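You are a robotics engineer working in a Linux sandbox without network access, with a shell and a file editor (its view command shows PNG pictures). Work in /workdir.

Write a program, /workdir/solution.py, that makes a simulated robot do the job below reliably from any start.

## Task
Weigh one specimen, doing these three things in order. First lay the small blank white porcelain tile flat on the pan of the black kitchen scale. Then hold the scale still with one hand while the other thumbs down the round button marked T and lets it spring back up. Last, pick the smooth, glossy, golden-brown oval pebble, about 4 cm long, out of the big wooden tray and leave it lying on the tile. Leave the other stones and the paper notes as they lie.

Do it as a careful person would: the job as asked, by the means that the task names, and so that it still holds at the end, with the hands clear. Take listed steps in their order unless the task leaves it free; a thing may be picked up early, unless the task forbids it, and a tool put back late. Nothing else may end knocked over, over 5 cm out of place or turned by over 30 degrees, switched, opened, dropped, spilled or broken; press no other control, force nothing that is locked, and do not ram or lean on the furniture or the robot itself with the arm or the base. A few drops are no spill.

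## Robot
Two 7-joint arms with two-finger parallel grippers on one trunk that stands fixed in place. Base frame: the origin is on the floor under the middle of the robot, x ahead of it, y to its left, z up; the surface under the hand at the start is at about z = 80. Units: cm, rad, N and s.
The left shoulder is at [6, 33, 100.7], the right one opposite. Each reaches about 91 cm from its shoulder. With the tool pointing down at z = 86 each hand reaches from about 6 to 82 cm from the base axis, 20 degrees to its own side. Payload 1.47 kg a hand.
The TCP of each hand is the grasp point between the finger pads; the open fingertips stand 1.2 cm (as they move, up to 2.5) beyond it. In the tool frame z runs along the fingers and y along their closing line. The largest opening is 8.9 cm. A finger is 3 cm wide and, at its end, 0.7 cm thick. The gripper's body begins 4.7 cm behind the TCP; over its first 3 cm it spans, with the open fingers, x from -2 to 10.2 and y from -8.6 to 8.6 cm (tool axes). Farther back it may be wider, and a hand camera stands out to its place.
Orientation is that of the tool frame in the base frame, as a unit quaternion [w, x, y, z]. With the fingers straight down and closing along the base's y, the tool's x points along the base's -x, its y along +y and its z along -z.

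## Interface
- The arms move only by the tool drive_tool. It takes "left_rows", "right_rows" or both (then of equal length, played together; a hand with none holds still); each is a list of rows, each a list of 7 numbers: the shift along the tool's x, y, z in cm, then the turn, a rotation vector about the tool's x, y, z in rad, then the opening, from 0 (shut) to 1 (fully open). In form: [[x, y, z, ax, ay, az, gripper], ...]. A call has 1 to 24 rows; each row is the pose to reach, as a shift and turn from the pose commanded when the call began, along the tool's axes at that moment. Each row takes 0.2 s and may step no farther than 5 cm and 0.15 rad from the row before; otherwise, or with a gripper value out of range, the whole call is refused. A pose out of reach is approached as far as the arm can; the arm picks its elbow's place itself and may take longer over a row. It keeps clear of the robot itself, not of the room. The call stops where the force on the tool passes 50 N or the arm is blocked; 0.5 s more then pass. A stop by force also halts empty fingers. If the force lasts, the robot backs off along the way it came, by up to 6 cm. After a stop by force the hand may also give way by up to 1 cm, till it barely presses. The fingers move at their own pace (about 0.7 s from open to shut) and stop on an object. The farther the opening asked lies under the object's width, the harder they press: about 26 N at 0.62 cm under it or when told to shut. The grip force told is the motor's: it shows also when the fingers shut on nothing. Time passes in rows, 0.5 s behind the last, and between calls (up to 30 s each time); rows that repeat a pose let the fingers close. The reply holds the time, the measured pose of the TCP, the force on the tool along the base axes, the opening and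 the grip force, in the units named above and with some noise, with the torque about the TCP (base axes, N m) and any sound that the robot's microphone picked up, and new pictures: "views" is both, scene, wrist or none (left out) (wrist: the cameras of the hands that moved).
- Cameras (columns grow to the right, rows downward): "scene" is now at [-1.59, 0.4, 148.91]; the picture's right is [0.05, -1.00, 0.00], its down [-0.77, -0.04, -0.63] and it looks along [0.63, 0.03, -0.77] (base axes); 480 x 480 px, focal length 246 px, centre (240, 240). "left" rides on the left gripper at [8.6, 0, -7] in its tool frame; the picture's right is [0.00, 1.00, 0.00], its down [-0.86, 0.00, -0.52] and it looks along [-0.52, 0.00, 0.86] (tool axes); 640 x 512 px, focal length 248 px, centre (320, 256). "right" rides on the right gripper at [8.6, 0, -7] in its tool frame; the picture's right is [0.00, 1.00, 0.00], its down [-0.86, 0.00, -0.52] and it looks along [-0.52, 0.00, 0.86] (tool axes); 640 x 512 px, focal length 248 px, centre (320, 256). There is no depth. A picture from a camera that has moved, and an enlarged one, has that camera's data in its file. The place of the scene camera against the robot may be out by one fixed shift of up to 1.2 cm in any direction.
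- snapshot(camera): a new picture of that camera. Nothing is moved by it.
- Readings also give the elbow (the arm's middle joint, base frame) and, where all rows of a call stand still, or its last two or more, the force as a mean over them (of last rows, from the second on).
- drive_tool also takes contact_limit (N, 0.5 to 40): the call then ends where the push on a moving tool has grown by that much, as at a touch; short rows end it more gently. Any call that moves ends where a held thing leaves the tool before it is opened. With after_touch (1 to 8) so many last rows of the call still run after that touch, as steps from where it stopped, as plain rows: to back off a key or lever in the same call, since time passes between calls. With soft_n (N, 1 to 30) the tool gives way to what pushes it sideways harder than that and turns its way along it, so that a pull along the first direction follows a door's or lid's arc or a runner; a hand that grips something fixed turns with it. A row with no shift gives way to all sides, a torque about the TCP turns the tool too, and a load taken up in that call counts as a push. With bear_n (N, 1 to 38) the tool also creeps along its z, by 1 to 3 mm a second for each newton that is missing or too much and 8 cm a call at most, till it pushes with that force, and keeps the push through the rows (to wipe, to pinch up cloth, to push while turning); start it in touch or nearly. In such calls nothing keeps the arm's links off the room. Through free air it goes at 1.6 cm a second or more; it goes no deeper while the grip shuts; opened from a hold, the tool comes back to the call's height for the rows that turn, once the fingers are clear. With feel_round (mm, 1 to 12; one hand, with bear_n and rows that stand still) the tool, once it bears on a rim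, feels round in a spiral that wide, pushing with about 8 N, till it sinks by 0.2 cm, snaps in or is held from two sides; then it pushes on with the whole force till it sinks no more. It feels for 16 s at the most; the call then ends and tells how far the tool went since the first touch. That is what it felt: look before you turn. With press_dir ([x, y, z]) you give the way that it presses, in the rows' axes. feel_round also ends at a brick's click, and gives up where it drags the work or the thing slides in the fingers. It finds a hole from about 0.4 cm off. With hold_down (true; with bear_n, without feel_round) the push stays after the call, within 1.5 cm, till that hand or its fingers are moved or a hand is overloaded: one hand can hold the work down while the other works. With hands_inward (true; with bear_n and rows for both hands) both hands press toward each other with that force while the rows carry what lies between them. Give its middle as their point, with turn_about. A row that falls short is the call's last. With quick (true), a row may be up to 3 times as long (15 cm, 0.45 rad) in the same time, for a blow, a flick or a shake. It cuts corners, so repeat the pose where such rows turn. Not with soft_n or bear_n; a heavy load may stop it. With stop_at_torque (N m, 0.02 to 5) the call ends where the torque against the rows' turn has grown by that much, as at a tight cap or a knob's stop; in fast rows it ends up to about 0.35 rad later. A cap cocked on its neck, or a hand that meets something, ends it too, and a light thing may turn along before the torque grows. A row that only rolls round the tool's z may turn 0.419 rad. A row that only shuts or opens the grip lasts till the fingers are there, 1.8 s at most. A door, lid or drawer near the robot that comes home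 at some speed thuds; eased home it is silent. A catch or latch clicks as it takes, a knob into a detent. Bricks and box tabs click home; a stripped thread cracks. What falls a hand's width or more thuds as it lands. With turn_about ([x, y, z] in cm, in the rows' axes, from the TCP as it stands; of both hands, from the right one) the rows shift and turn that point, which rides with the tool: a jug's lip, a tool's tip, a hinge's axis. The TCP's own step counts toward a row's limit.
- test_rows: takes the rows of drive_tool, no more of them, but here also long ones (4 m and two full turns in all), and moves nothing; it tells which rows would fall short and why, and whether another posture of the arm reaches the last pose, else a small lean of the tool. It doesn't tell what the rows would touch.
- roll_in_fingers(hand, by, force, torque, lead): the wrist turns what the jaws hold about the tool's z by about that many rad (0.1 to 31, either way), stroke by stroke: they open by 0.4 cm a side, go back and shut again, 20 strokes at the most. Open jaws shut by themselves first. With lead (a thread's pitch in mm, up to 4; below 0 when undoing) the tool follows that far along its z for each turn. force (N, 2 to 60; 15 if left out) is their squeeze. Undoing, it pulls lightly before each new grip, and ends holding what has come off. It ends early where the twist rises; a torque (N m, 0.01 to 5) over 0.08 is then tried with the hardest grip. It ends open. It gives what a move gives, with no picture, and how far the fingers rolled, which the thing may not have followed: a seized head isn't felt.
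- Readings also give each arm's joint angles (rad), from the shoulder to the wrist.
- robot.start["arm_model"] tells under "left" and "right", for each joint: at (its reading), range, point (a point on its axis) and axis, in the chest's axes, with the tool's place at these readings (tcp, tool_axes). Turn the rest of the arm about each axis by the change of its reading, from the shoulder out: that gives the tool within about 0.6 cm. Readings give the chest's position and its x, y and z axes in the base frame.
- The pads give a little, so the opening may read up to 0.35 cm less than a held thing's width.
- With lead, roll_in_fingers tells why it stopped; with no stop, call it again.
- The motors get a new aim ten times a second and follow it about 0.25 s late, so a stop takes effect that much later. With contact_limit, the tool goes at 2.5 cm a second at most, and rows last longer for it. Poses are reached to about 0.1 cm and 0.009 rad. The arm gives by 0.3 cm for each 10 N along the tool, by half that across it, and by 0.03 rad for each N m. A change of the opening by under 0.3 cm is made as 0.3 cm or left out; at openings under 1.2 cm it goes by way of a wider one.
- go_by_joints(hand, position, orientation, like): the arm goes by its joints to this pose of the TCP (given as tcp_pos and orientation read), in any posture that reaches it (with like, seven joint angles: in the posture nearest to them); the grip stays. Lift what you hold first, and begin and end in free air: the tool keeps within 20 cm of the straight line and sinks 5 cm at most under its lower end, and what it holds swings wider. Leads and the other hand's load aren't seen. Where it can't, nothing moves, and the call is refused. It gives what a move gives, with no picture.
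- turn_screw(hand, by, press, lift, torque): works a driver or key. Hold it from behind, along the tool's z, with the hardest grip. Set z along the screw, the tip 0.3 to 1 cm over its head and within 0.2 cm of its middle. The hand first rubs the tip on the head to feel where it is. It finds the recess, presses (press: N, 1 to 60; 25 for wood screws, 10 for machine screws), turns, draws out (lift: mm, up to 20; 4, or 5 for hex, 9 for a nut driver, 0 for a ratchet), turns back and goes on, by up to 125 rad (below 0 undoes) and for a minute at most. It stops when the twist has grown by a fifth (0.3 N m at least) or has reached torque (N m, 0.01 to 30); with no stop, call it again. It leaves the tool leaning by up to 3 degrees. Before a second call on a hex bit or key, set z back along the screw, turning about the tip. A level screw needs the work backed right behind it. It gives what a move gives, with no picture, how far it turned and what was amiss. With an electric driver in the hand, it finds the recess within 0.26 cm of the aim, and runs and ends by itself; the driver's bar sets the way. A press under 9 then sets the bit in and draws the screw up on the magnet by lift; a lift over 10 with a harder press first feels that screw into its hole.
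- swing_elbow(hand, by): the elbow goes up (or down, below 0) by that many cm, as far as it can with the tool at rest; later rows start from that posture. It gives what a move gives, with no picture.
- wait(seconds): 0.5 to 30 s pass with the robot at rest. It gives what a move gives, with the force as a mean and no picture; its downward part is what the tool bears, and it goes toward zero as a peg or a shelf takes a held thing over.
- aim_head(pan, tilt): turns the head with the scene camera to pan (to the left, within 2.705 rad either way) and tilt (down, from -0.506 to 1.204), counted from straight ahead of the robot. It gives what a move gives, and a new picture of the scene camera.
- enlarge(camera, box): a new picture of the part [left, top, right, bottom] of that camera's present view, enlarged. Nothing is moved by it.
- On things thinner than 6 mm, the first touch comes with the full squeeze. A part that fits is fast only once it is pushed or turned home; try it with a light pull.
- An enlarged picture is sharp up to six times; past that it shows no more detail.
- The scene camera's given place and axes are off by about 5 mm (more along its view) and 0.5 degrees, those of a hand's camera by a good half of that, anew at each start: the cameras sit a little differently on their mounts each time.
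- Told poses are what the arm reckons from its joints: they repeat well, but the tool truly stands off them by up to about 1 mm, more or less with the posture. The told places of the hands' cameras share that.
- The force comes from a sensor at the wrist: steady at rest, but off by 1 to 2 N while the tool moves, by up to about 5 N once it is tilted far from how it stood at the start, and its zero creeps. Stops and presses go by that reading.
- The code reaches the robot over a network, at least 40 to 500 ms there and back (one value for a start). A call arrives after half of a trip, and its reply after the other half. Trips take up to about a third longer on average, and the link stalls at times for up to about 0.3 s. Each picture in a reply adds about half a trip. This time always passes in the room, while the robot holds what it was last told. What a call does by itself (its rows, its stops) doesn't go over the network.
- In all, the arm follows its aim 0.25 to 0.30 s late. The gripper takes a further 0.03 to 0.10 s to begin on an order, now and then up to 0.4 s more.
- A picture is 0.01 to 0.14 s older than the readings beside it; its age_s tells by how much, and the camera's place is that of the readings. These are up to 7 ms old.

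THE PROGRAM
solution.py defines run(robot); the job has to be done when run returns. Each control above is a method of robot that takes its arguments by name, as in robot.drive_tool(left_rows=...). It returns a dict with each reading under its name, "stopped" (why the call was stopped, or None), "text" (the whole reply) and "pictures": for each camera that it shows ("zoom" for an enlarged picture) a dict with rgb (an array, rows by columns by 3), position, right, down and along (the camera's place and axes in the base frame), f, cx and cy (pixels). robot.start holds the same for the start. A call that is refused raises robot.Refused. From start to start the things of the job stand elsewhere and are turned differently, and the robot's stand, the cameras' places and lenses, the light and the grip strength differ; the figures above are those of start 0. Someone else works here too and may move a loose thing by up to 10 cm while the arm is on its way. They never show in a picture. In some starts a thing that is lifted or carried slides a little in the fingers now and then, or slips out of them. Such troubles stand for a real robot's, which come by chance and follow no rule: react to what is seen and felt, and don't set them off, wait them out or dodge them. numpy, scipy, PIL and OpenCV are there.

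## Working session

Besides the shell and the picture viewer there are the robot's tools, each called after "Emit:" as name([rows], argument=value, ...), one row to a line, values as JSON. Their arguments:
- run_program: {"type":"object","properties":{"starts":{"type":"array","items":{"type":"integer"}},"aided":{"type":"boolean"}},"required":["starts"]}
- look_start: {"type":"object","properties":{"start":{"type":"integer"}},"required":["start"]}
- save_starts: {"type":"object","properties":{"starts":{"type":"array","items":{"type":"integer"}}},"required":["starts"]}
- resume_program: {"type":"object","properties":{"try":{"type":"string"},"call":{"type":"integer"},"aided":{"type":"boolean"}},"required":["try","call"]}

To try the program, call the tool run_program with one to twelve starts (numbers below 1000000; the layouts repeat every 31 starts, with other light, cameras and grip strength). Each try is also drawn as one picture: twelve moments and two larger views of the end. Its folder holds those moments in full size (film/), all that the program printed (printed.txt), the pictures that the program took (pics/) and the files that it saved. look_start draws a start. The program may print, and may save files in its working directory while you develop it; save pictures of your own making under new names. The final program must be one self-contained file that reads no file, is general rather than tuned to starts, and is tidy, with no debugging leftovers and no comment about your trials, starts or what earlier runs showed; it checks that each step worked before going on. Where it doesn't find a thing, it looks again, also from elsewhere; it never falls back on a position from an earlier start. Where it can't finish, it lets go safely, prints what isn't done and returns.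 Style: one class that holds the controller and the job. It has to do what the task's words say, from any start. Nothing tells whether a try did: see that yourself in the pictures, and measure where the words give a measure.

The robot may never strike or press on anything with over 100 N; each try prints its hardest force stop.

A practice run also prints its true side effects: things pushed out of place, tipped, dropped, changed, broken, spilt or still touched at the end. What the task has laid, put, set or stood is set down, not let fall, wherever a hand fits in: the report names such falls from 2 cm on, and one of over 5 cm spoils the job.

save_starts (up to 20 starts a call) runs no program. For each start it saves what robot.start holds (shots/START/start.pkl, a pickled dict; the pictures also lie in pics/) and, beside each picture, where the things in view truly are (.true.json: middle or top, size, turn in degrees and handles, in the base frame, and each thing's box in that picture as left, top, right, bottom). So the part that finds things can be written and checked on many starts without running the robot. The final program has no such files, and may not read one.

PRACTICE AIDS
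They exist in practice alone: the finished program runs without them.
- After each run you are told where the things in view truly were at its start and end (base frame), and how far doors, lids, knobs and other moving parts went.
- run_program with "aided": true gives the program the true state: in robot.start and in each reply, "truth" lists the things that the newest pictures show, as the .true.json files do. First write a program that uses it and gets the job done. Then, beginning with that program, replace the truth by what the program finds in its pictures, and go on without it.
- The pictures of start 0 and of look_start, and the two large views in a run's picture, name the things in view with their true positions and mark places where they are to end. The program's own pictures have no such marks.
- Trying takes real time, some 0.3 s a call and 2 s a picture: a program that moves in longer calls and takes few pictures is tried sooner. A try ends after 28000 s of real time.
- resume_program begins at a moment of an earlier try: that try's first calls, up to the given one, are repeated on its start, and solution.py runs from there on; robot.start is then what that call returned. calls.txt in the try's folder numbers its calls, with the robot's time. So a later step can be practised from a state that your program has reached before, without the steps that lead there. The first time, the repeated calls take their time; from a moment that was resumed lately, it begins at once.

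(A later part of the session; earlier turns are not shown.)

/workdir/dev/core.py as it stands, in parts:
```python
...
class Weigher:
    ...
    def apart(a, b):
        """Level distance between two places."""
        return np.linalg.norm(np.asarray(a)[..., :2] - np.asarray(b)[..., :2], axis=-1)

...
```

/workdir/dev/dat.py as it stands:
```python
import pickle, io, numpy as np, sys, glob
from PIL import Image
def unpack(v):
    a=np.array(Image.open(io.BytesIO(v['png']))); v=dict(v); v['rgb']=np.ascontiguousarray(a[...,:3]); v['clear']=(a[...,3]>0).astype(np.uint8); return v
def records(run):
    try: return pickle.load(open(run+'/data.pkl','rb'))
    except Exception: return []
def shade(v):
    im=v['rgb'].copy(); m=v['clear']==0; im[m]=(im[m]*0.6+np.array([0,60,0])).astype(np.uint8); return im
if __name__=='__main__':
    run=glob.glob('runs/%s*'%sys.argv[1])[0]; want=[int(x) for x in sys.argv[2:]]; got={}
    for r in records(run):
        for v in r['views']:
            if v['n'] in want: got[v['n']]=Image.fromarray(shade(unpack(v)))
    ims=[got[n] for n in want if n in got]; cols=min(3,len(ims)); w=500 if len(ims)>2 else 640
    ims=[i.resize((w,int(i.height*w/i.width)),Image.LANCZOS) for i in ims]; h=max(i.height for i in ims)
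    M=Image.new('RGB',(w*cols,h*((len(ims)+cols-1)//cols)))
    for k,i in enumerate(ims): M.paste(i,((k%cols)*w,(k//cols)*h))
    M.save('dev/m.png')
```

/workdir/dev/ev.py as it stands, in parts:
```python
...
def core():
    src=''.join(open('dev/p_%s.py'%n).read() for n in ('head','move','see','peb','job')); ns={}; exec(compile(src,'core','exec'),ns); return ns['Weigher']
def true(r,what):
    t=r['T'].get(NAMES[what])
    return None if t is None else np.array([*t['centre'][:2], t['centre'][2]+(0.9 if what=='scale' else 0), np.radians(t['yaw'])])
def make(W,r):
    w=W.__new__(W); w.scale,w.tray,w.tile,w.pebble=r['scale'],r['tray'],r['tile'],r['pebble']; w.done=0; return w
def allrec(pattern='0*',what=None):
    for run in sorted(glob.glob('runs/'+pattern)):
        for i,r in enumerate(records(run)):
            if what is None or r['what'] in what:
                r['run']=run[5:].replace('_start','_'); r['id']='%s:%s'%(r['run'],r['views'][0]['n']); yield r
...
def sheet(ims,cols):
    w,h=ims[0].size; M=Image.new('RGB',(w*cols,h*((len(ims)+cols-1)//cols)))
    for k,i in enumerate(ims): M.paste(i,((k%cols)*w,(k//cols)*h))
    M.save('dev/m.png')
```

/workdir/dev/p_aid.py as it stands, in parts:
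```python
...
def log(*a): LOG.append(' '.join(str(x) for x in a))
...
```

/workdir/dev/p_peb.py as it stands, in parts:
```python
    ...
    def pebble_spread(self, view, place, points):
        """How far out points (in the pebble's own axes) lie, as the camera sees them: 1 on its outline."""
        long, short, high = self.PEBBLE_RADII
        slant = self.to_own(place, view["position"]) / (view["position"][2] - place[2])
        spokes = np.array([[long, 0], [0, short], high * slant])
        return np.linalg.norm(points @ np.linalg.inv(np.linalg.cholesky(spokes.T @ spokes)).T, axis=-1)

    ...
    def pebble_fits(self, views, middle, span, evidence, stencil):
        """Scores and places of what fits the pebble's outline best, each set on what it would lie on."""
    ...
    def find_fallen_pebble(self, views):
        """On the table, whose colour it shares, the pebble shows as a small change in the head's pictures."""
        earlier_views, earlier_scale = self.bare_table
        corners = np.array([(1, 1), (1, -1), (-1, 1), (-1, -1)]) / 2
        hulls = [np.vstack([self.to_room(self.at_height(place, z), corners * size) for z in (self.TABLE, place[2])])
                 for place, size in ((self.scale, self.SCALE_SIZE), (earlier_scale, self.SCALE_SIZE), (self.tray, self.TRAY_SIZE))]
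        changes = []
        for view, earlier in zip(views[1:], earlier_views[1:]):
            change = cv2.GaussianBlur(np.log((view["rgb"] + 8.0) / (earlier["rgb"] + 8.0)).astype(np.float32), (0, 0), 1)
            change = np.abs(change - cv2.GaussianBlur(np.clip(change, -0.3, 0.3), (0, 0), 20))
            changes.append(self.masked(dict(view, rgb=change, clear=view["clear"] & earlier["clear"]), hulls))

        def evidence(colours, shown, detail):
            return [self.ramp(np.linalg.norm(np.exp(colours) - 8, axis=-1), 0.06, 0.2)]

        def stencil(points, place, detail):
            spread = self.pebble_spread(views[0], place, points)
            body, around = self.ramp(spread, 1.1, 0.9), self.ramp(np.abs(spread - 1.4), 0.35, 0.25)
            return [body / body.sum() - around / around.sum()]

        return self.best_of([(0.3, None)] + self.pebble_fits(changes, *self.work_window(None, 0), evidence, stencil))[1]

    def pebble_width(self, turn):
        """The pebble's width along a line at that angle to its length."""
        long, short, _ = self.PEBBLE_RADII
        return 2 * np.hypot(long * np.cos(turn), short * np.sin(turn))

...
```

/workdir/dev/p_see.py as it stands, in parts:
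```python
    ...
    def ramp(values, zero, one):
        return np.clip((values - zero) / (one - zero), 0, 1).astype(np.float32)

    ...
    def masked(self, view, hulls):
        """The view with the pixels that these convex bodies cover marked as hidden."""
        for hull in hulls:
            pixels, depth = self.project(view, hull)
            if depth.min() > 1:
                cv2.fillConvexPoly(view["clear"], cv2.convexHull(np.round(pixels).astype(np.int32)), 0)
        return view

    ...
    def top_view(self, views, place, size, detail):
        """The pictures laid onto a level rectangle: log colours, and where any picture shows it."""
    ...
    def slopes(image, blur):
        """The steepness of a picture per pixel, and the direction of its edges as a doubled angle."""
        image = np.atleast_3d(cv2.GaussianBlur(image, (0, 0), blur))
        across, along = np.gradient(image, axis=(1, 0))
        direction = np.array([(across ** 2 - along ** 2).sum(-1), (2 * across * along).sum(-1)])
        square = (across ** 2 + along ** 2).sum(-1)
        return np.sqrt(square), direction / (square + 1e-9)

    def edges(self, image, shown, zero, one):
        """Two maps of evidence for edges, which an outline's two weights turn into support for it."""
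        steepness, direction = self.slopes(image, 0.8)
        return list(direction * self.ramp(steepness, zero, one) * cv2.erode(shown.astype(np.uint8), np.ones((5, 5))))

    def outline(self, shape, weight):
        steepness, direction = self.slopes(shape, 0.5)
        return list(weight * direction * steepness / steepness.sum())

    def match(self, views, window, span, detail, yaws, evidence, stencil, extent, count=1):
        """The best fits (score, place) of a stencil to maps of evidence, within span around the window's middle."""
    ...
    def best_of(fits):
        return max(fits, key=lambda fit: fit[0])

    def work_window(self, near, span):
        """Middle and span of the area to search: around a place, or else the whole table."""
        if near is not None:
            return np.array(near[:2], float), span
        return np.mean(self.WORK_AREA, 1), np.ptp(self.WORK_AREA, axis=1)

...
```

```bash
cd /workdir; cat dev/t6.py; ls runs/009_start11/pics | grep png | tr '\n' ' '; sed -n 85,125p runs/009_start11/calls.txt | cut -c1-140; grep -n "" runs/009_start11/log.txt | sed -n 140,175p | cut -c1-260
```

```text
import sys; sys.path.insert(0,'dev')
from dat import *
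from PIL import Image, ImageDraw
def sheet(items, cols=3, w=430):
    ims=[]
    for run,n in items:
        rd=glob.glob('runs/%s'%run)[0]
        for r in records(rd):
            vs=[v for v in r['views'] if v['n']==n]
            if vs:
                im=Image.fromarray(shade(unpack(vs[0]))); im=im.resize((w,int(im.height*w/im.width)),Image.LANCZOS)
                ImageDraw.Draw(im).text((3,3),f'{run} {n}',fill=(0,255,255)); ims.append(im); break
    h=max(i.height for i in ims); M=Image.new('RGB',(w*cols,h*((len(ims)+cols-1)//cols)))
    for k,i in enumerate(ims): M.paste(i,((k%cols)*w,(k//cols)*h))
    M.save('dev/m.png')
if __name__=='__main__':
    sheet([(a.split(':')[0],int(a.split(':')[1])) for a in sys.argv[1:]])
000_left.png 000_right.png 000_scene.png 001_left.png 002_right.png 009_scene.png 010_scene.png 011_zoom.png 012_zoom.png 015_right.png 018_scene.png 019_zoom.png 020_zoom.png 023_right.png 025_right.png 028_right.png 040_right.png 043_scene.png 044_zoom.png 045_zoom.png 048_right.png 056_right.png 060_scene.png 061_zoom.png 062_zoom.png 065_right.png 067_right.png 076_right.png 079_scene.png 080_zoom.png 081_zoom.png 084_right.png 086_right.png 088_right.png 094_right.png 095_scene.png 096_zoom.png 098_right.png 099_scene.png 100_zoom.png 102_right.png 103_scene.png 104_zoom.png 106_right.png 107_scene.png 108_zoom.png 118_right.png 120_right.png 124_right.png 126_scene.png 127_zoom.png 128_zoom.png 130_left.png 132_left.png 136_right.png 140_left.png 143_right.png 145_right.png 85 189.3 s drive_tool
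86 189.8 s snapshot
87 191.6 s snapshot
88 192.2 s enlarge
89 195.5 s drive_tool
90 199.6 s drive_tool
91 205.8 s drive_tool
92 208.0 s drive_tool
93 210.0 s drive_tool
94 212.3 s drive_tool
95 216.9 s drive_tool
96 217.4 s snapshot
97 222.6 s drive_tool
98 223.0 s snapshot
99 229.1 s drive_tool
100 233.3 s drive_tool
101 233.8 s snapshot
102 239.4 s drive_tool
103 239.8 s snapshot
104 240.5 s enlarge
105 241.2 s enlarge
106 247.4 s drive_tool
107 247.9 s snapshot
108 252.4 s drive_tool
109 252.9 s snapshot
110 257.1 s drive_tool
111 259.8 s drive_tool
112 260.2 s snapshot
113 264.4 s drive_tool
114 266.4 s drive_tool
115 266.8 s snapshot
116 270.5 s drive_tool
117 272.4 s drive_tool
118 272.9 s snapshot
119 277.7 s drive_tool
120 278.1 s snapshot
121 281.9 s drive_tool
122 284.7 s drive_tool
140:   . drive r 189.3 [31.09, -46.8, 85.63] F [0.1, -0.4, -2.6] w 6.51 q [-0.33, -0.475, -0.19, 2.829, -0.119, 0.785, -1.716] 
141:SEE moved 40 True [0.5, -0.11] true shift [ -5.38 -13.95]
142:   . drive r 195.5 [29.96, -49.66, 85.09] F [0.1, 0.8, -1.8] w 6.51 q [-0.37, -0.442, -0.262, 2.817, -0.152, 0.761, -1.806] 
143:   . drive r 199.6 [29.94, -49.65, 83.14] F [-0.4, -0.1, -1.9] w 6.51 q [-0.367, -0.38, -0.265, 2.841, -0.162, 0.677, -1.799] 
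144:<< set_down False
145:   . drive r 205.8 [34.35, 3.79, 84.04] F [0.1, -0.1, -0.6] w 6.51 q [0.323, 0.201, 0.6, 2.232, -0.168, 0.75, -0.55] 
146:>> put_down 205.8 
147:   . drive r 208.0 [34.37, 3.85, 82.9] F [0.3, -0.5, 0.1] w 6.51 q [0.332, 0.229, 0.59, 2.238, -0.194, 0.724, -0.531] ["stopped in row 6 (right hand): the force on the tool changed by as much as was asked; the commanded pose now lies on the row's line, as 
148:   . drive r 210.0 [34.36, 3.85, 82.9] F [0.0, -0.2, 0.1] w 8.0 q [0.332, 0.229, 0.592, 2.238, -0.194, 0.724, -0.531] 
149:   . drive r 212.3 [34.33, 3.83, 88.94] F [0.0, 0.1, -0.1] w 8.0 q [0.302, 0.096, 0.623, 2.183, -0.075, 0.881, -0.616] 
150:<< lay_tile False
151:>> check 212.3 (0,)
152:   . drive r 216.9 [25.63, -51.81, 100.39] F [-0.1, -0.6, -0.1] w 8.88 q [-0.333, -0.867, -0.449, 2.588, -0.157, 1.29, -1.136] 
153:SEE scale [('right', 43)] got None err None score 1.39 tilt 3
154:   . drive r 222.6 [29.88, -53.52, 100.44] F [-0.4, -0.4, -0.4] w 8.88 q [0.185, -0.614, -0.778, 2.297, -0.269, 1.457, -2.246] 
155:SEE scale [('right', 44)] got None err None score 1.39 tilt 3
156:   . drive r 229.1 [29.85, -49.64, 100.43] F [0.1, -0.3, 0.1] w 8.88 q [-0.433, -0.833, -0.195, 2.644, -0.066, 1.141, -0.436] 
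157:   . drive r 233.3 [29.85, -46.24, 100.39] F [0.1, 0.2, -0.1] w 8.88 q [-0.92, -0.852, 0.435, 2.585, 0.145, 1.286, 1.187] 
158:SEE scale [('right', 45)] got None err None score 1.24 tilt 3
159:   . drive r 239.4 [38.05, -44.97, 103.0] F [0.3, -0.2, 0.1] w 8.88 q [-0.539, -0.468, 0.15, 2.299, 0.066, 1.312, -0.065] 
160:SEE scale [('scene', 46), ('scene', 47), ('scene', 48)] got None err None score 1.84 tilt 3
161:   . drive l 247.4 [38.93, 3.05, 101.51] F [0.3, -0.1, 0.0] w 8.88 q [0.539, -0.26, 0.178, 2.224, 0.072, 0.979, -0.103] 
162:SEE scale [('left', 49)] got None err None score 0.99 tilt 3
163:   . drive l 252.4 [37.85, 27.19, 101.44] F [0.3, -0.4, 0.1] w 8.88 q [0.272, -0.709, -0.086, 2.562, -0.045, 1.087, -0.044] 
164:SEE scale [('left', 50)] got None err None score 1.08 tilt 3
165:   . drive l 257.1 [37.92, 45.0, 103.08] F [0.1, -0.1, 0.1] w 8.88 q [-0.028, -0.497, -0.269, 2.309, -0.133, 1.307, 0.127] 
166:   . drive r 259.8 [37.67, -27.08, 101.57] F [0.2, -0.3, -0.3] w 8.88 q [-0.192, -0.752, 0.286, 2.562, 0.269, 1.119, -0.319] 
167:SEE scale [('right', 51)] got None err None score 0.59 tilt 3
168:   . drive r 264.4 [38.07, -45.1, 103.07] F [0.0, 0.0, -0.1] w 8.88 q [-0.552, -0.468, 0.157, 2.297, 0.072, 1.311, -0.075] 
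169:   . drive l 266.4 [38.23, 47.84, 101.51] F [0.2, -0.4, 0.0] w 8.88 q [-0.112, -0.6, -0.257, 2.478, -0.206, 1.063, 0.264] 
170:SEE scale [('left', 52)] got None err None score 0.74 tilt 3
171:   . drive l 270.5 [38.02, 44.96, 103.08] F [0.0, 0.1, -0.2] w 8.88 q [-0.03, -0.49, -0.267, 2.304, -0.127, 1.311, 0.133] 
172:   . drive r 272.4 [38.18, -47.76, 101.54] F [0.1, 0.0, -0.3] w 8.88 q [-0.595, -0.593, 0.147, 2.487, 0.084, 1.044, 0.031] 
173:SEE scale [('right', 53)] got None err None score 1.05 tilt 3
174:   . drive r 277.7 [59.62, -27.88, 101.45] F [-0.2, 0.0, -0.3] w 8.88 q [-0.353, 0.065, 0.469, 1.89, -0.066, 1.0, 0.14] 
175:SEE scale [('right', 54)] got None err None score 1.17 tilt 3
```

```bash
cd /workdir; python3 - <<'E'
from PIL import Image
import json
ims=[Image.open(f'runs/009_start11/pics/{n}.png').convert('RGB') for n in ('040_right','088_right','094_right','098_right')]
M=Image.new('RGB',(1280,1024))
for k,i in enumerate(ims): M.paste(i,((k%2)*640,(k//2)*512))
M.save('dev/m.png')
E
grep -n "held thing" runs/009_start11/log.txt | cut -c1-330; grep -l "held thing" runs/*/log.txt | xargs grep -c "held thing"
```

```text
97:   . drive r 131.4 [34.78, -7.12, 85.63] F [-0.1, 0.0, 0.2] w 0.0 q [0.314, -0.11, 0.421, 2.501, 0.063, 0.742, -0.96] ['stopped in row 6 (right hand): the held thing left the tool; the commanded pose is now the measured one']
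runs/007_start1/log.txt:2
runs/007_start7/log.txt:3
runs/009_start10/log.txt:2
runs/009_start11/log.txt:1
runs/009_start9/log.txt:2
```

View /workdir/dev/m.png

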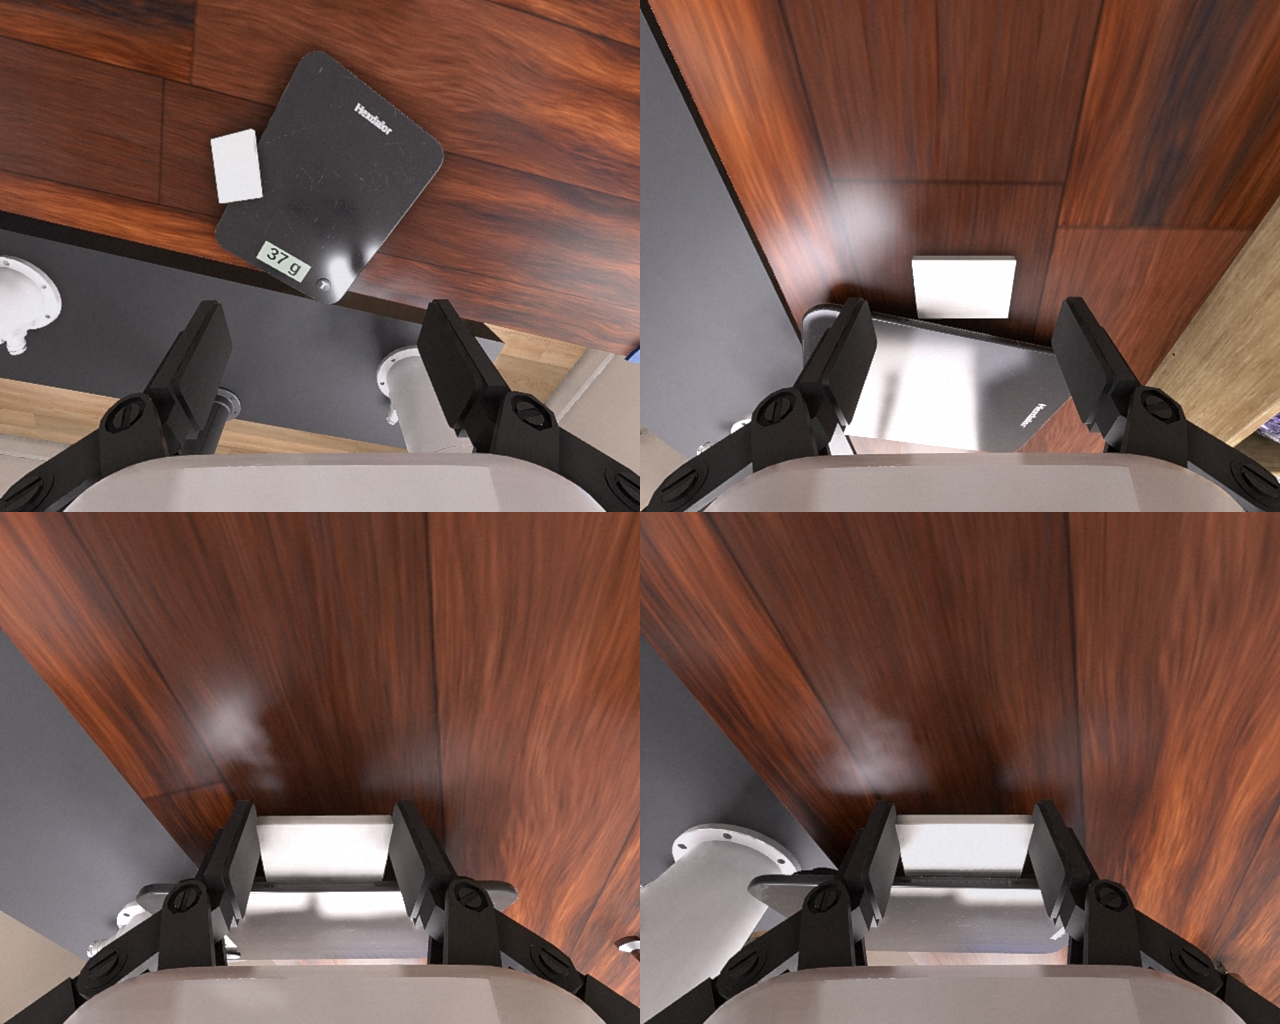

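```bash
cd /workdir; for r in 007_start1 007_start7 009_start10 009_start9; do echo == $r; grep -n -B4 "held thing" runs/$r/log.txt | cut -c1-125 | sed 's/ q \[.*//' ; done
```

```text
== 007_start1
25-   . drive l 33.1 [48.32, 33.29, 82.39] F [-0.2, -0.3, -0.1] w 7.01
26-   . drive l 34.9 [48.29, 33.29, 82.37] F [-0.3, -0.5, 0.1] w 4.99
27-<< close_on True
28->> set_down 34.9
29:   . drive l 37.2 [45.29, 14.04, 85.88] F [-0.4, -0.4, -0.1] w 0.0
--
53-   . drive l 58.8 [46.21, 19.83, 82.37] F [-0.4, -0.2, 0.0] w 7.01
54-   . drive l 60.6 [46.22, 19.83, 82.39] F [-0.4, -0.1, 0.4] w 4.99
55-<< close_on True
56->> set_down 60.6
57:   . drive l 62.3 [44.67, 9.3, 85.91] F [-0.3, 0.7, 0.2] w 0.0
== 007_start7
27-   . drive r 50.6 [30.21, 27.18, 82.37] F [-0.1, 0.3, 0.3] w 6.98
28-   . drive r 52.5 [30.21, 27.18, 82.4] F [-0.2, 0.0, 0.2] w 5.0
29-<< close_on True
30->> set_down 52.5
31:   . drive r 54.5 [31.93, 11.31, 85.94] F [-0.3, 0.2, 0.1] w 0.0
--
54-   . drive r 76.7 [31.31, 15.5, 82.46] F [-0.4, 0.1, 0.1] w 6.98
55-   . drive r 78.5 [31.32, 15.5, 82.48] F [-0.2, 0.4, 0.2] w 5.0
56-<< close_on True
57->> set_down 78.5
58:   . drive r 81.0 [33.79, -4.78, 86.37] F [0.1, 0.2, 0.2] w 0.0
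--
79-   . drive r 95.5 [33.09, 0.29, 84.24] F [-0.1, -0.1, 0.2] w 6.98
80-   . drive r 97.5 [33.13, 0.34, 84.27] F [0.2, 0.5, 1.9] w 5.0
81-<< close_on True
82->> set_down 97.5
83:   . drive r 99.0 [34.13, -6.7, 87.06] F [0.2, 0.3, -0.3] w 1.44
== 009_start10
183-   . drive r 217.6 [53.48, -8.33, 88.25] F [-0.3, 0.1, 0.0] w 6.01
184->> close_on 217.6 
185-   . drive r 221.2 [53.58, -8.42, 83.56] F [0.0, -0.3, 0.2] w 6.01
186-   . drive r 222.6 [53.57, -8.4, 83.79] F [-0.1, 0.0, -0.3] w 6.01
187:   . drive r 225.1 [53.81, -8.25, 84.54] F [-0.3, 0.0, 0.6] w 1.2
--
268-   . drive r 316.4 [54.02, -3.7, 88.35] F [0.0, 0.1, 0.1] w 5.95
269->> close_on 316.4 
270-   . drive r 320.1 [53.94, -3.82, 83.35] F [-0.2, 0.0, -0.3] w 5.95
271-   . drive r 321.6 [53.96, -3.83, 83.69] F [-0.3, 0.1, -0.3] w 5.95
272:   . drive r 324.0 [54.23, -3.6, 84.6] F [-0.3, -0.3, 0.9] w 1.23
== 009_start9
321-   . drive r 397.3 [27.1, -22.65, 88.45] F [0.3, -0.5, -0.3] w 5.96
322->> close_on 397.3 
323-   . drive r 401.0 [25.71, -22.64, 84.32] F [0.8, -0.3, -0.6] w 5.96
324-   . drive r 402.4 [25.71, -22.62, 84.51] F [0.6, -0.5, -0.3] w 5.96
325:   . drive r 404.2 [25.97, -22.64, 84.88] F [1.1, -0.3, 0.4] w 1.2
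--
366-   . drive r 448.1 [25.89, -20.81, 84.21] F [0.1, -0.1, 9.7] w 2.68
367-   . drive r 449.6 [25.92, -20.8, 84.21] F [0.2, -0.1, 9.8] w 2.68
368-<< close_on True
369->> set_down 449.6 
370:   . drive r 450.7 [26.22, -22.42, 86.26] F [0.9, 0.0, -0.2] w 0.0
```

```bash
cd /workdir; cat dev/ev.py dev/dat.py; grep -n "SEE fallen\|DROP" runs/009_start{9,10}/log.txt | cut -c1-250
```

```text
import sys, glob, pickle, numpy as np, cv2, time
sys.path.insert(0,'dev')
from dat import records, unpack
from PIL import Image, ImageDraw
cv2.setNumThreads(1)
np.set_printoptions(precision=2, suppress=True, linewidth=200)
NAMES = dict(scale='kitchen scale', tile='porcelain streak plate', pebble='tumbled carnelian')
def core():
    src=''.join(open('dev/p_%s.py'%n).read() for n in ('head','move','see','peb','job')); ns={}; exec(compile(src,'core','exec'),ns); return ns['Weigher']
def true(r,what):
    t=r['T'].get(NAMES[what])
    return None if t is None else np.array([*t['centre'][:2], t['centre'][2]+(0.9 if what=='scale' else 0), np.radians(t['yaw'])])
def make(W,r):
    w=W.__new__(W); w.scale,w.tray,w.tile,w.pebble=r['scale'],r['tray'],r['tile'],r['pebble']; w.done=0; return w
def allrec(pattern='0*',what=None):
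    for run in sorted(glob.glob('runs/'+pattern)):
        for i,r in enumerate(records(run)):
            if what is None or r['what'] in what:
                r['run']=run[5:].replace('_start','_'); r['id']='%s:%s'%(r['run'],r['views'][0]['n']); yield r
def crop(W,r,place,size=12,px=150,label=''):
    w=make(W,r); col,sh=w.top_view([unpack(v) for v in r['views']],np.array([*place[:3],-np.pi/2]),(size,size),px/size)
    im=(np.clip(np.exp(col)-8,0,255)*sh[...,None]).astype(np.uint8)[::-1]; im=Image.fromarray(im).resize((px,px)); ImageDraw.Draw(im).text((2,2),label or r['id'],fill=(0,255,255)); return im
def sheet(ims,cols):
    w,h=ims[0].size; M=Image.new('RGB',(w*cols,h*((len(ims)+cols-1)//cols)))
    for k,i in enumerate(ims): M.paste(i,((k%cols)*w,(k//cols)*h))
    M.save('dev/m.png')
import pickle, io, numpy as np, sys, glob
from PIL import Image
def unpack(v):
    a=np.array(Image.open(io.BytesIO(v['png']))); v=dict(v); v['rgb']=np.ascontiguousarray(a[...,:3]); v['clear']=(a[...,3]>0).astype(np.uint8); return v
def records(run):
    try: return pickle.load(open(run+'/data.pkl','rb'))
    except Exception: return []
def shade(v):
    im=v['rgb'].copy(); m=v['clear']==0; im[m]=(im[m]*0.6+np.array([0,60,0])).astype(np.uint8); return im
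if __name__=='__main__':
    run=glob.glob('runs/%s*'%sys.argv[1])[0]; want=[int(x) for x in sys.argv[2:]]; got={}
    for r in records(run):
        for v in r['views']:
            if v['n'] in want: got[v['n']]=Image.fromarray(shade(unpack(v)))
    ims=[got[n] for n in want if n in got]; cols=min(3,len(ims)); w=500 if len(ims)>2 else 640
    ims=[i.resize((w,int(i.height*w/i.width)),Image.LANCZOS) for i in ims]; h=max(i.height for i in ims)
    M=Image.new('RGB',(w*cols,h*((len(ims)+cols-1)//cols)))
    for k,i in enumerate(ims): M.paste(i,((k%cols)*w,(k//cols)*h))
    M.save('dev/m.png')
runs/009_start9/log.txt:35:DROP edge [33.2   1.64 85.98 -1.12  0.   -0.  ]
runs/009_start9/log.txt:198:DROP table [ 45.69 -28.88  86.48  -0.51   0.15   0.  ]
runs/009_start9/log.txt:213:SEE fallen 55 [ 27.49 -27.49  81.15   0.  ] err [-0.51  2.01  0.05] true [ 28.   -29.5   81.1   -1.29] [0.6, 0.51, 0.53, 0.49, 0.45, 0.47] head [-0.15 -0.35  0.  ]
runs/009_start9/log.txt:232:SEE fallen 59 [ 27.29 -27.49  81.15   0.26] err [-0.71  1.91  0.05] true [ 28.   -29.4   81.1   -1.29] [0.6, 0.57, 0.51, 0.48, 0.44, 0.44] head [-0.15 -0.35  0.  ]
runs/009_start9/log.txt:254:SEE fallen 63 [ 26.61 -25.97  81.15   0.  ] err [-0.49  1.93  0.05] true [ 27.1  -27.9   81.1   -1.33] [0.6, 0.58, 0.5, 0.47, 0.46, 0.44] head [-0.15 -0.35  0.  ]
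runs/009_start9/log.txt:276:SEE fallen 67 [ 26.61 -24.2   81.15   0.  ] err [-0.49  1.9   0.05] true [ 27.1  -26.1   81.1   -1.34] [0.59, 0.57, 0.48, 0.45, 0.42, 0.45] head [-0.15 -0.35  0.  ]
runs/009_start9/log.txt:295:SEE fallen 71 [ 26.61 -24.2   81.15   0.  ] err [-0.49  1.9   0.05] true [ 27.1  -26.1   81.1   -1.34] [0.6, 0.59, 0.49, 0.45, 0.45, 0.42] head [-0.15 -0.35  0.  ]
runs/009_start9/log.txt:317:SEE fallen 75 [ 25.69 -22.68  81.15   0.  ] err [-0.61  1.82  0.05] true [ 26.3  -24.5   81.1   -1.36] [0.62, 0.52, 0.48, 0.46, 0.46, 0.47] head [-0.15 -0.35  0.  ]
runs/009_start9/log.txt:339:SEE fallen 79 [ 25.76 -20.89  81.15   0.  ] err [-0.64  1.81  0.05] true [ 26.4  -22.7   81.1   -1.38] [0.62, 0.57, 0.49, 0.45, 0.46, 0.42] head [-0.15 -0.35  0.  ]
runs/009_start9/log.txt:358:SEE fallen 83 [ 25.83 -20.82  81.15   0.  ] err [-0.47  1.78  0.05] true [ 26.3 -22.6  81.1  -1.4] [0.6, 0.56, 0.57, 0.49, 0.46, 0.43] head [-0.15 -0.35  0.  ]
runs/009_start9/log.txt:383:SEE fallen 87 [ 24.62 -19.91  81.15   2.88] err [-0.28  1.79  0.05] true [ 24.9  -21.7   81.1   -1.82] [0.58, 0.56, 0.52, 0.48, 0.48, 0.46] head [-0.15 -0.35  0.  ]
runs/009_start9/log.txt:405:SEE fallen 91 [ 25.42 -18.52  81.15   2.36] err [-0.08  1.68  0.05] true [ 25.5  -20.2   81.1   -1.83] [0.58, 0.55, 0.51, 0.49, 0.46, 0.45] head [-0.15 -0.35  0.  ]
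runs/009_start10/log.txt:45:DROP edge [ 39.74 -13.81  85.98  -1.21  -0.     0.  ]
runs/009_start10/log.txt:145:DROP table [ 49.76 -16.09  90.39  -0.8    0.15   0.  ]
runs/009_start10/log.txt:160:SEE fallen 36 [54.23 -8.52 81.15  2.88] err [-0.17  1.98  0.05] true [ 54.4  -10.5   81.1   -0.49] [0.64, 0.6, 0.51, 0.5, 0.5, 0.57] head [ 0.4  -0.85  0.  ]
runs/009_start10/log.txt:179:SEE fallen 40 [54.23 -8.59 81.15  2.88] err [-0.17  1.91  0.05] true [ 54.4  -10.5   81.1   -0.49] [0.64, 0.62, 0.52, 0.51, 0.5, 0.56] head [ 0.4  -0.85  0.  ]
runs/009_start10/log.txt:201:SEE fallen 44 [54.29 -7.07 81.15  0.52] err [-0.71  1.73  0.05] true [55.   -8.8  81.1  -0.66] [0.6, 0.59, 0.54, 0.52, 0.5, 0.54] head [ 0.4  -0.85  0.  ]
runs/009_start10/log.txt:223:SEE fallen 48 [54.23 -5.37 81.15  0.26] err [-0.57  1.73  0.05] true [54.8  -7.1  81.1  -0.63] [0.63, 0.56, 0.54, 0.52, 0.5, 0.56] head [ 0.4  -0.85  0.  ]
runs/009_start10/log.txt:242:SEE fallen 52 [54.23 -5.3  81.15  0.26] err [-0.47  1.8   0.05] true [54.7  -7.1  81.1  -0.63] [0.62, 0.57, 0.52, 0.5, 0.5, 0.55] head [ 0.4  -0.85  0.  ]
runs/009_start10/log.txt:264:SEE fallen 56 [53.96 -3.78 81.15  0.  ] err [-0.44  1.62  0.05] true [54.4  -5.4  81.1  -0.61] [0.61, 0.57, 0.51, 0.52, 0.52, 0.49] head [ 0.4  -0.85  0.  ]
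runs/009_start10/log.txt:286:SEE fallen 60 [73.15 66.64 81.15  0.52] err [18.65 70.54  0.05] true [54.5 -3.9 81.1 -0.4] [0.57, 0.54, 0.52, 0.51, 0.5, 0.57] head [ 0.4  -0.85  0.  ]
runs/009_start10/log.txt:308:SEE fallen 64 [52.84 -4.05 81.15  1.83] err [-1.66 -0.15  0.05] true [54.5 -3.9 81.1 -0.4] [0.57, 0.58, 0.59, 0.51, 0.49, 0.45] head [ 0.4  -0.85  0.  ]
```

```bash
cd /workdir; cat > dev/t20.py <<'E'
import sys; sys.path.insert(0,'dev')
from ev import *
W=core(); ims=[]
for r in allrec('009*',['fallen']):
    if r['id'] not in ('009_9:55','009_9:87','009_10:36','009_10:64'): continue
    V=[unpack(v) for v in r['views']]; w=make(W,r); t=true(r,'pebble')
    print(r['id'],len(V),[v['rgb'].shape for v in V],[v['position'] for v in V][:4:3])
    pl=np.array([*t[:3],-np.pi/2])
    a,sa=w.top_view(V[1:3],pl,(16,16),15); b,sb=w.top_view(V[4:6],pl,(16,16),15)
    f=lambda c:np.clip((np.exp(c)-8)*1.6,0,255).astype(np.uint8)[::-1]
    d=np.clip(128+250*(a-b),0,255).astype(np.uint8)[::-1]
    for im in (f(a),f(b),d):
        im=Image.fromarray(im); dr=ImageDraw.Draw(im); dr.line([118,120,122,120],fill=(0,255,255)); dr.line([120,118,120,122],fill=(0,255,255)); ims.append(im)
sheet(ims,6)
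E
python3 dev/t20.py
```

```text
009_10:36 8 [(480, 480, 3), (480, 480, 3), (480, 480, 3), (480, 480, 3), (480, 480, 3), (480, 480, 3), (480, 480, 3), (480, 480, 3)] [array([ -1.28,  -0.86, 148.78]), array([ -1.28,  -0.86, 148.78])]
009_10:64 8 [(480, 480, 3), (480, 480, 3), (480, 480, 3), (480, 480, 3), (480, 480, 3), (480, 480, 3), (480, 480, 3), (480, 480, 3)] [array([ -1.28,  -0.86, 148.78]), array([ -1.28,  -0.86, 148.78])]
009_9:55 8 [(480, 480, 3), (480, 480, 3), (480, 480, 3), (480, 480, 3), (480, 480, 3), (480, 480, 3), (480, 480, 3), (480, 480, 3)] [array([ -1.83,  -0.35, 148.8 ]), array([ -1.83,  -0.35, 148.8 ])]
009_9:87 8 [(480, 480, 3), (480, 480, 3), (480, 480, 3), (480, 480, 3), (480, 480, 3), (480, 480, 3), (480, 480, 3), (480, 480, 3)] [array([ -1.83,  -0.35, 148.8 ]), array([ -1.83,  -0.35, 148.8 ])]
```

View /workdir/dev/m.png

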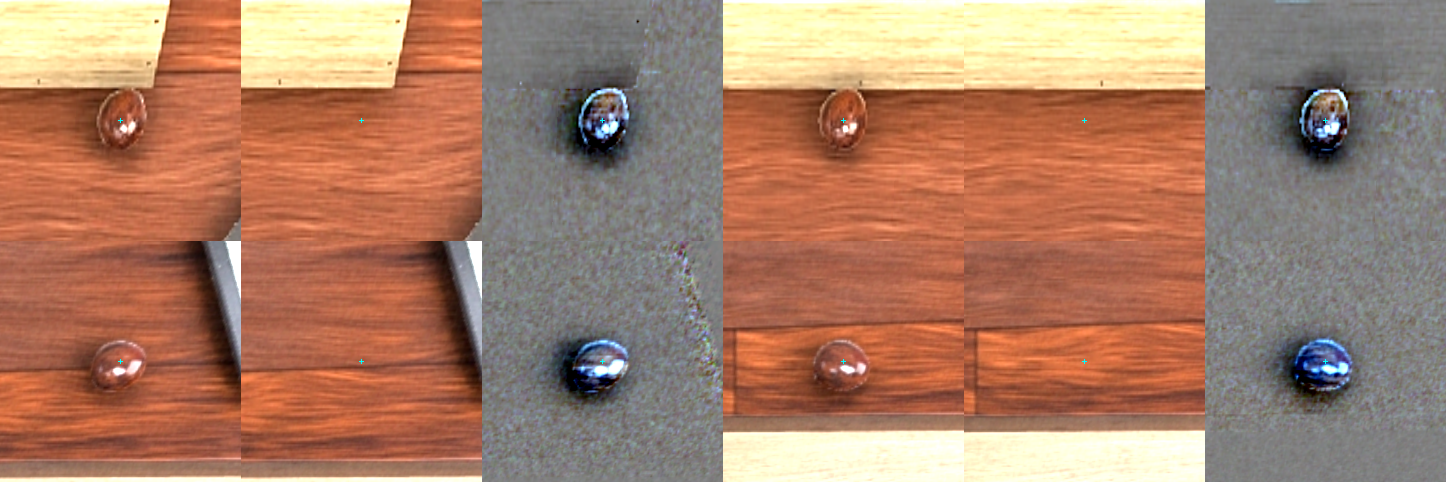

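```bash
cd /workdir; python3 - <<'E'
import re
p='dev/p_peb.py'; s=open(p).read()
a=s.index('        changes = []\n'); b=s.index('    def pebble_width')
s=s[:a]+'''        changes = []
        for view, earlier in zip(views[1:], earlier_views[1:]):
            ratio = ((view["rgb"] + 25.0) / (earlier["rgb"] + 25.0)).astype(np.float32)
            ratio /= cv2.GaussianBlur(np.clip(ratio, 0.8, 1.25), (0, 0), 20)
            changes.append(self.masked(dict(view, rgb=100 * ratio - 8, clear=view["clear"] & earlier["clear"]), hulls))

        def evidence(colours, shown, detail):
            change = (colours - np.log(100)) * shown[..., None]
            steepness = self.slopes(change, 0.12 * detail)[0] * detail
            return [self.ramp(steepness, 0.15, 0.45), *self.edges(change, shown, 0.15 / detail, 0.5 / detail)]

        def stencil(points, place, detail):
            spread = self.pebble_spread(views[0], place, points)
            body, around = self.ramp((spread - 1) * 1.7 * detail, 0.8, -0.8), self.ramp(np.abs(spread - 1.6), 0.3, 0.2)
            return [body / body.sum() - around / around.sum(), *self.outline(body, 1.0)]

        return self.best_of([(0.8, None)] + self.pebble_fits(changes, *self.work_window(None, 0), evidence, stencil))[1]

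'''+s[b:]
open(p,'w').write(s)
E
cat > dev/e_fall.py <<'E'
import sys; sys.path.insert(0,'dev')
from ev import *
from multiprocessing import Pool
W=core()
def one(r):
    V=[unpack(v) for v in r['views']]; w=make(W,r); t=true(r,'pebble'); w.bare_table=(V[3:],r['near']); fits=[]
    orig=w.pebble_fits
    def pf(*a):
        f=orig(*a); fits.extend(f); return f
    w.pebble_fits=pf; t0=time.time()
    got=w.find_fallen_pebble(V[:3])
    good=[f for f in fits if w.apart(f[1],t)<3]; bad=[f for f in fits if w.apart(f[1],t)>=3]
    g=w.best_of(good+[(0,t*0)]); b=w.best_of(bad+[(0,t*0)])
    return '%s true %.2f err %s yaw %.0f false %.2f at %s  t=%s %.1fs'%(r['id'],g[0],(g[1]-t)[:3],(np.degrees(g[1][3]-t[3])+90)%180-90,b[0],b[1][:2],t,time.time()-t0)
for l in Pool(4).map(one,list(allrec(sys.argv[1],['fallen']))): print(l)
E
nproc; python3 dev/e_fall.py '009*'
```

```text
2
009_10:36 true 1.08 err [-0.27  0.19  0.05] yaw -2 false 0.99 at [60.63 61.13]  t=[ 54.4  -10.5   81.1   -0.49] 6.1s
009_10:40 true 0.99 err [0.38 0.05 0.05] yaw -62 false 0.99 at [60.73 61.23]  t=[ 54.4  -10.5   81.1   -0.49] 6.1s
009_10:44 true 1.07 err [-0.97 -0.09  0.05] yaw 8 false 0.95 at [60.83 61.33]  t=[55.   -8.8  81.1  -0.66] 6.0s
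009_10:48 true 1.02 err [-0.94  0.24  0.05] yaw 51 false 0.97 at [60.83 61.33]  t=[54.8  -7.1  81.1  -0.63] 6.2s
009_10:52 true 1.05 err [-0.54  0.14  0.05] yaw -9 false 1.00 at [60.73 61.23]  t=[54.7  -7.1  81.1  -0.63] 5.8s
009_10:56 true 1.14 err [-0.14 -0.1   0.05] yaw -10 false 0.95 at [60.73 61.23]  t=[54.4  -5.4  81.1  -0.61] 6.2s
009_10:60 true 1.13 err [-0.98  0.36  0.05] yaw 38 false 0.98 at [60.73 61.23]  t=[54.5 -3.9 81.1 -0.4] 6.0s
009_10:64 true 1.08 err [-0.48  0.06  0.05] yaw 8 false 0.81 at [ 62.39 -61.85]  t=[54.5 -3.9 81.1 -0.4] 6.2s
009_9:55 true 1.14 err [-0.78  0.59  0.05] yaw 29 false 0.97 at [59.14 60.54]  t=[ 28.   -29.5   81.1   -1.29] 6.1s
009_9:59 true 1.16 err [-0.28  0.36  0.05] yaw 14 false 0.97 at [59.14 60.54]  t=[ 28.   -29.4   81.1   -1.29] 6.1s
009_9:63 true 1.16 err [-0.22  0.31  0.05] yaw 16 false 0.98 at [59.14 60.54]  t=[ 27.1  -27.9   81.1   -1.33] 6.2s
009_9:67 true 1.15 err [-0.16  0.34  0.05] yaw 17 false 0.97 at [59.14 60.54]  t=[ 27.1  -26.1   81.1   -1.34] 6.0s
009_9:71 true 1.09 err [-1.    0.37  0.05] yaw 17 false 1.01 at [59.14 60.54]  t=[ 27.1  -26.1   81.1   -1.34] 6.2s
009_9:75 true 1.08 err [-0.21  0.17  0.05] yaw -12 false 0.97 at [59.21 60.71]  t=[ 26.3  -24.5   81.1   -1.36] 5.9s
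009_9:79 true 1.16 err [-0.31  0.33  0.05] yaw 19 false 0.98 at [58.94 60.54]  t=[ 26.4  -22.7   81.1   -1.38] 6.1s
009_9:83 true 1.10 err [-1.15  0.36  0.05] yaw 20 false 1.01 at [59.14 60.54]  t=[ 26.3 -22.6  81.1  -1.4] 5.7s
009_9:87 true 1.21 err [-0.16 -0.03  0.05] yaw -31 false 0.96 at [58.84 60.44]  t=[ 24.9  -21.7   81.1   -1.82] 3.1s
009_9:91 true 1.10 err [-0.49 -0.07  0.05] yaw -45 false 0.99 at [58.84 60.44]  t=[ 25.5  -20.2   81.1   -1.83] 3.0s
```

```bash
cd /workdir; cat > dev/t21.py <<'E'
import sys; sys.path.insert(0,'dev')
from ev import *
W=core(); ims=[]
for r in allrec('009*',['fallen']):
    if r['id'] not in ('009_9:55','009_10:36'): continue
    V=[unpack(v) for v in r['views']]; w=make(W,r); t=true(r,'pebble'); w.bare_table=(V[3:],r['near'])
    def pf(ch,mid,span,ev,st):
        pl=np.array([*mid,81.15,-np.pi/2]); col,sh=w.top_view(ch,pl,span[::-1],5)
        L=ev(col,sh,5)
        ims.append(Image.fromarray((np.clip(128+300*(col-np.log(100)),0,255)*sh[...,None]).astype(np.uint8)[::-1]))
        ims.append(Image.fromarray((255*L[0]*sh).astype(np.uint8)[::-1]).convert('RGB')); return []
    w.pebble_fits=pf; w.find_fallen_pebble(V[:3])
sheet(ims,2)
E
python3 dev/t21.py
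```

```text
(no output)
```

View /workdir/dev/m.png

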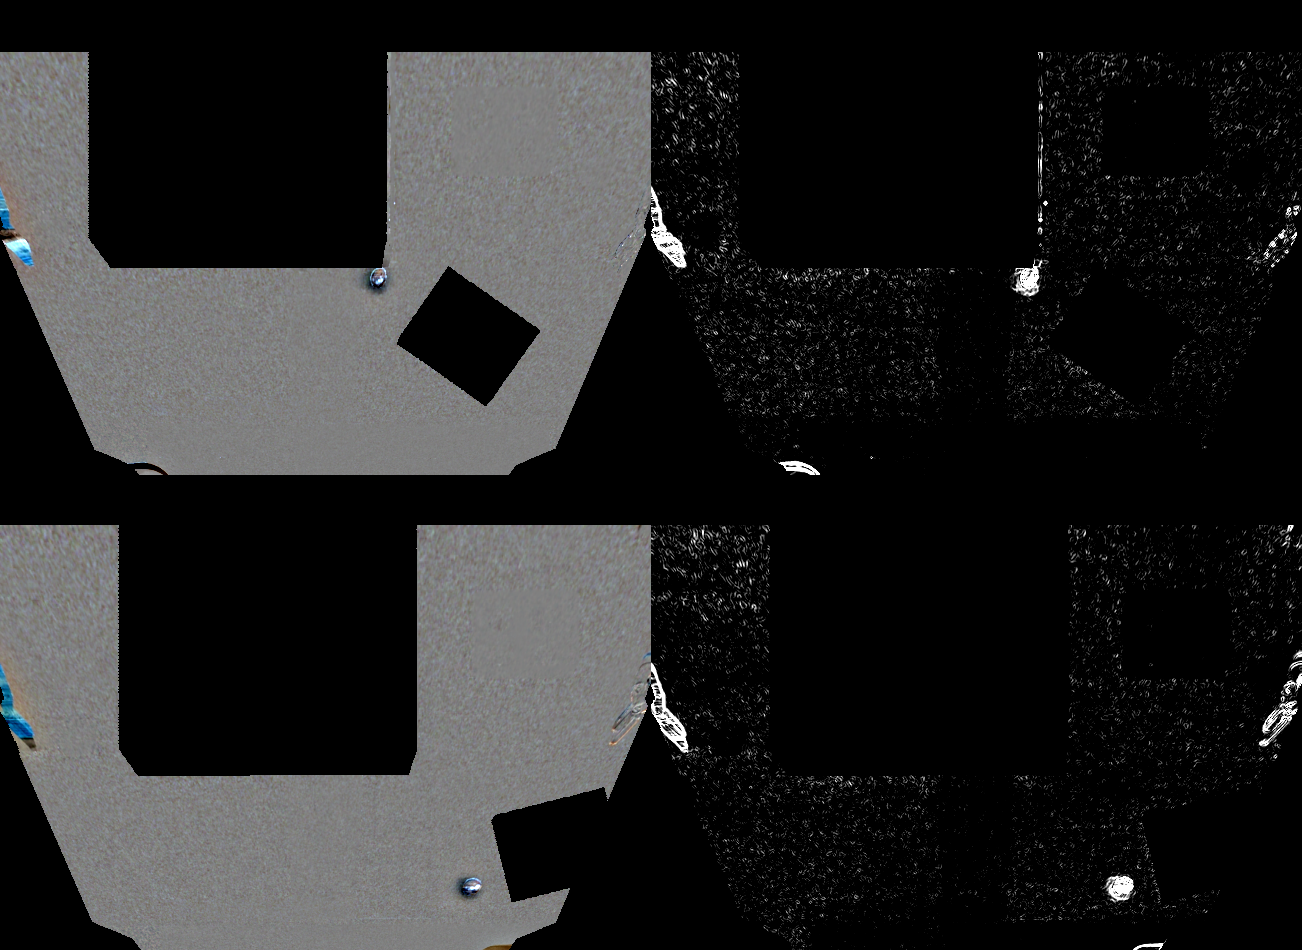

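```bash
cd /workdir; cat > dev/t22.py <<'E'
import sys; sys.path.insert(0,'dev')
from ev import *
W=core()
R=[r for r in allrec('009*',['fallen'])][::2]
P=[]
for r in R:
    V=[unpack(v) for v in r['views']]; w=make(W,r); t=true(r,'pebble'); w.bare_table=(V[3:],r['near'])
    def pf(ch,*a): P.append((w,ch,t,V[0])); return []
    w.pebble_fits=pf; w.find_fallen_pebble(V[:3])
for lo,hi,elo,ehi,wo,grow in [(0.15,.45,.15,.5,1,1),(0.3,.7,.3,.8,1,1),(0.3,.7,.3,.8,0,1),(0.4,.9,.3,.8,0,1),(0.3,.7,.3,.8,0,1.15),(0.25,.6,.3,.8,0,1.15),(0.3,.7,.3,.8,0.5,1.15),(0.4,.9,.5,1.2,0.5,1.1)]:
    E=[];S=[];F=[]
    for w,ch,t,v0 in P:
        def evidence(colours, shown, detail):
            change = (colours - np.log(100)) * shown[..., None]
            st = w.slopes(change, 0.12 * detail)[0] * detail
            return [w.ramp(st, lo, hi), *w.edges(change, shown, elo / detail, ehi / detail)]
        def stencil(points, place, detail):
            spread = w.pebble_spread(v0, place, points)/grow
            body, around = w.ramp((spread - 1) * 1.7 * detail, 0.8, -0.8), w.ramp(np.abs(spread - 1.4), 0.35, 0.25)
            return [body / body.sum() - around / around.sum(), *w.outline(body, wo)]
        f=w.match(ch,t,5,10,np.arange(12)*np.pi/12,evidence,stencil,9)[0]; S.append(f[0]); E.append([*(f[1]-t)[:2],(np.degrees(f[1][3]-t[3])+90)%180-90])
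        F.append(w.match(ch,[45,25,81.15],25,6,np.arange(4)*np.pi/4,evidence,stencil,9)[0][0])
    E=np.array(E); print(lo,hi,elo,ehi,wo,grow,'score %.2f..%.2f'%(min(S),max(S)),'false %.2f'%max(F),'mean',E.mean(0),'max',np.abs(E).max(0))
E
python3 dev/t22.py
```

```text
0.15 0.45 0.15 0.5 1 1 score 0.88..1.10 false 0.17 mean [-0.32  0.07 -2.22] max [ 1.   0.4 53. ]
0.3 0.7 0.3 0.8 1 1 score 0.95..1.25 false 0.04 mean [ -0.07   0.07 -10.56] max [ 0.3  0.3 31. ]
0.3 0.7 0.3 0.8 0 1 score 0.62..0.74 false 0.03 mean [ -0.06  -0.01 -27.22] max [ 0.4  0.1 52. ]
0.4 0.9 0.3 0.8 0 1 score 0.60..0.76 false 0.01 mean [ -0.03   0.02 -22.22] max [ 0.3  0.2 67. ]
0.3 0.7 0.3 0.8 0 1.15 score 0.62..0.81 false 0.03 mean [-0.33  0.23  6.11] max [ 0.7  0.4 19. ]
0.25 0.6 0.3 0.8 0 1.15 score 0.65..0.79 false 0.05 mean [-0.41  0.23  7.78] max [ 0.8  0.5 49. ]
0.3 0.7 0.3 0.8 0.5 1.15 score 0.75..1.01 false 0.03 mean [-0.44  0.19 19.44] max [ 0.7  0.4 34. ]
0.4 0.9 0.5 1.2 0.5 1.1 score 0.68..0.95 false 0.01 mean [-0.12  0.13  6.11] max [ 0.4  0.3 17. ]
```

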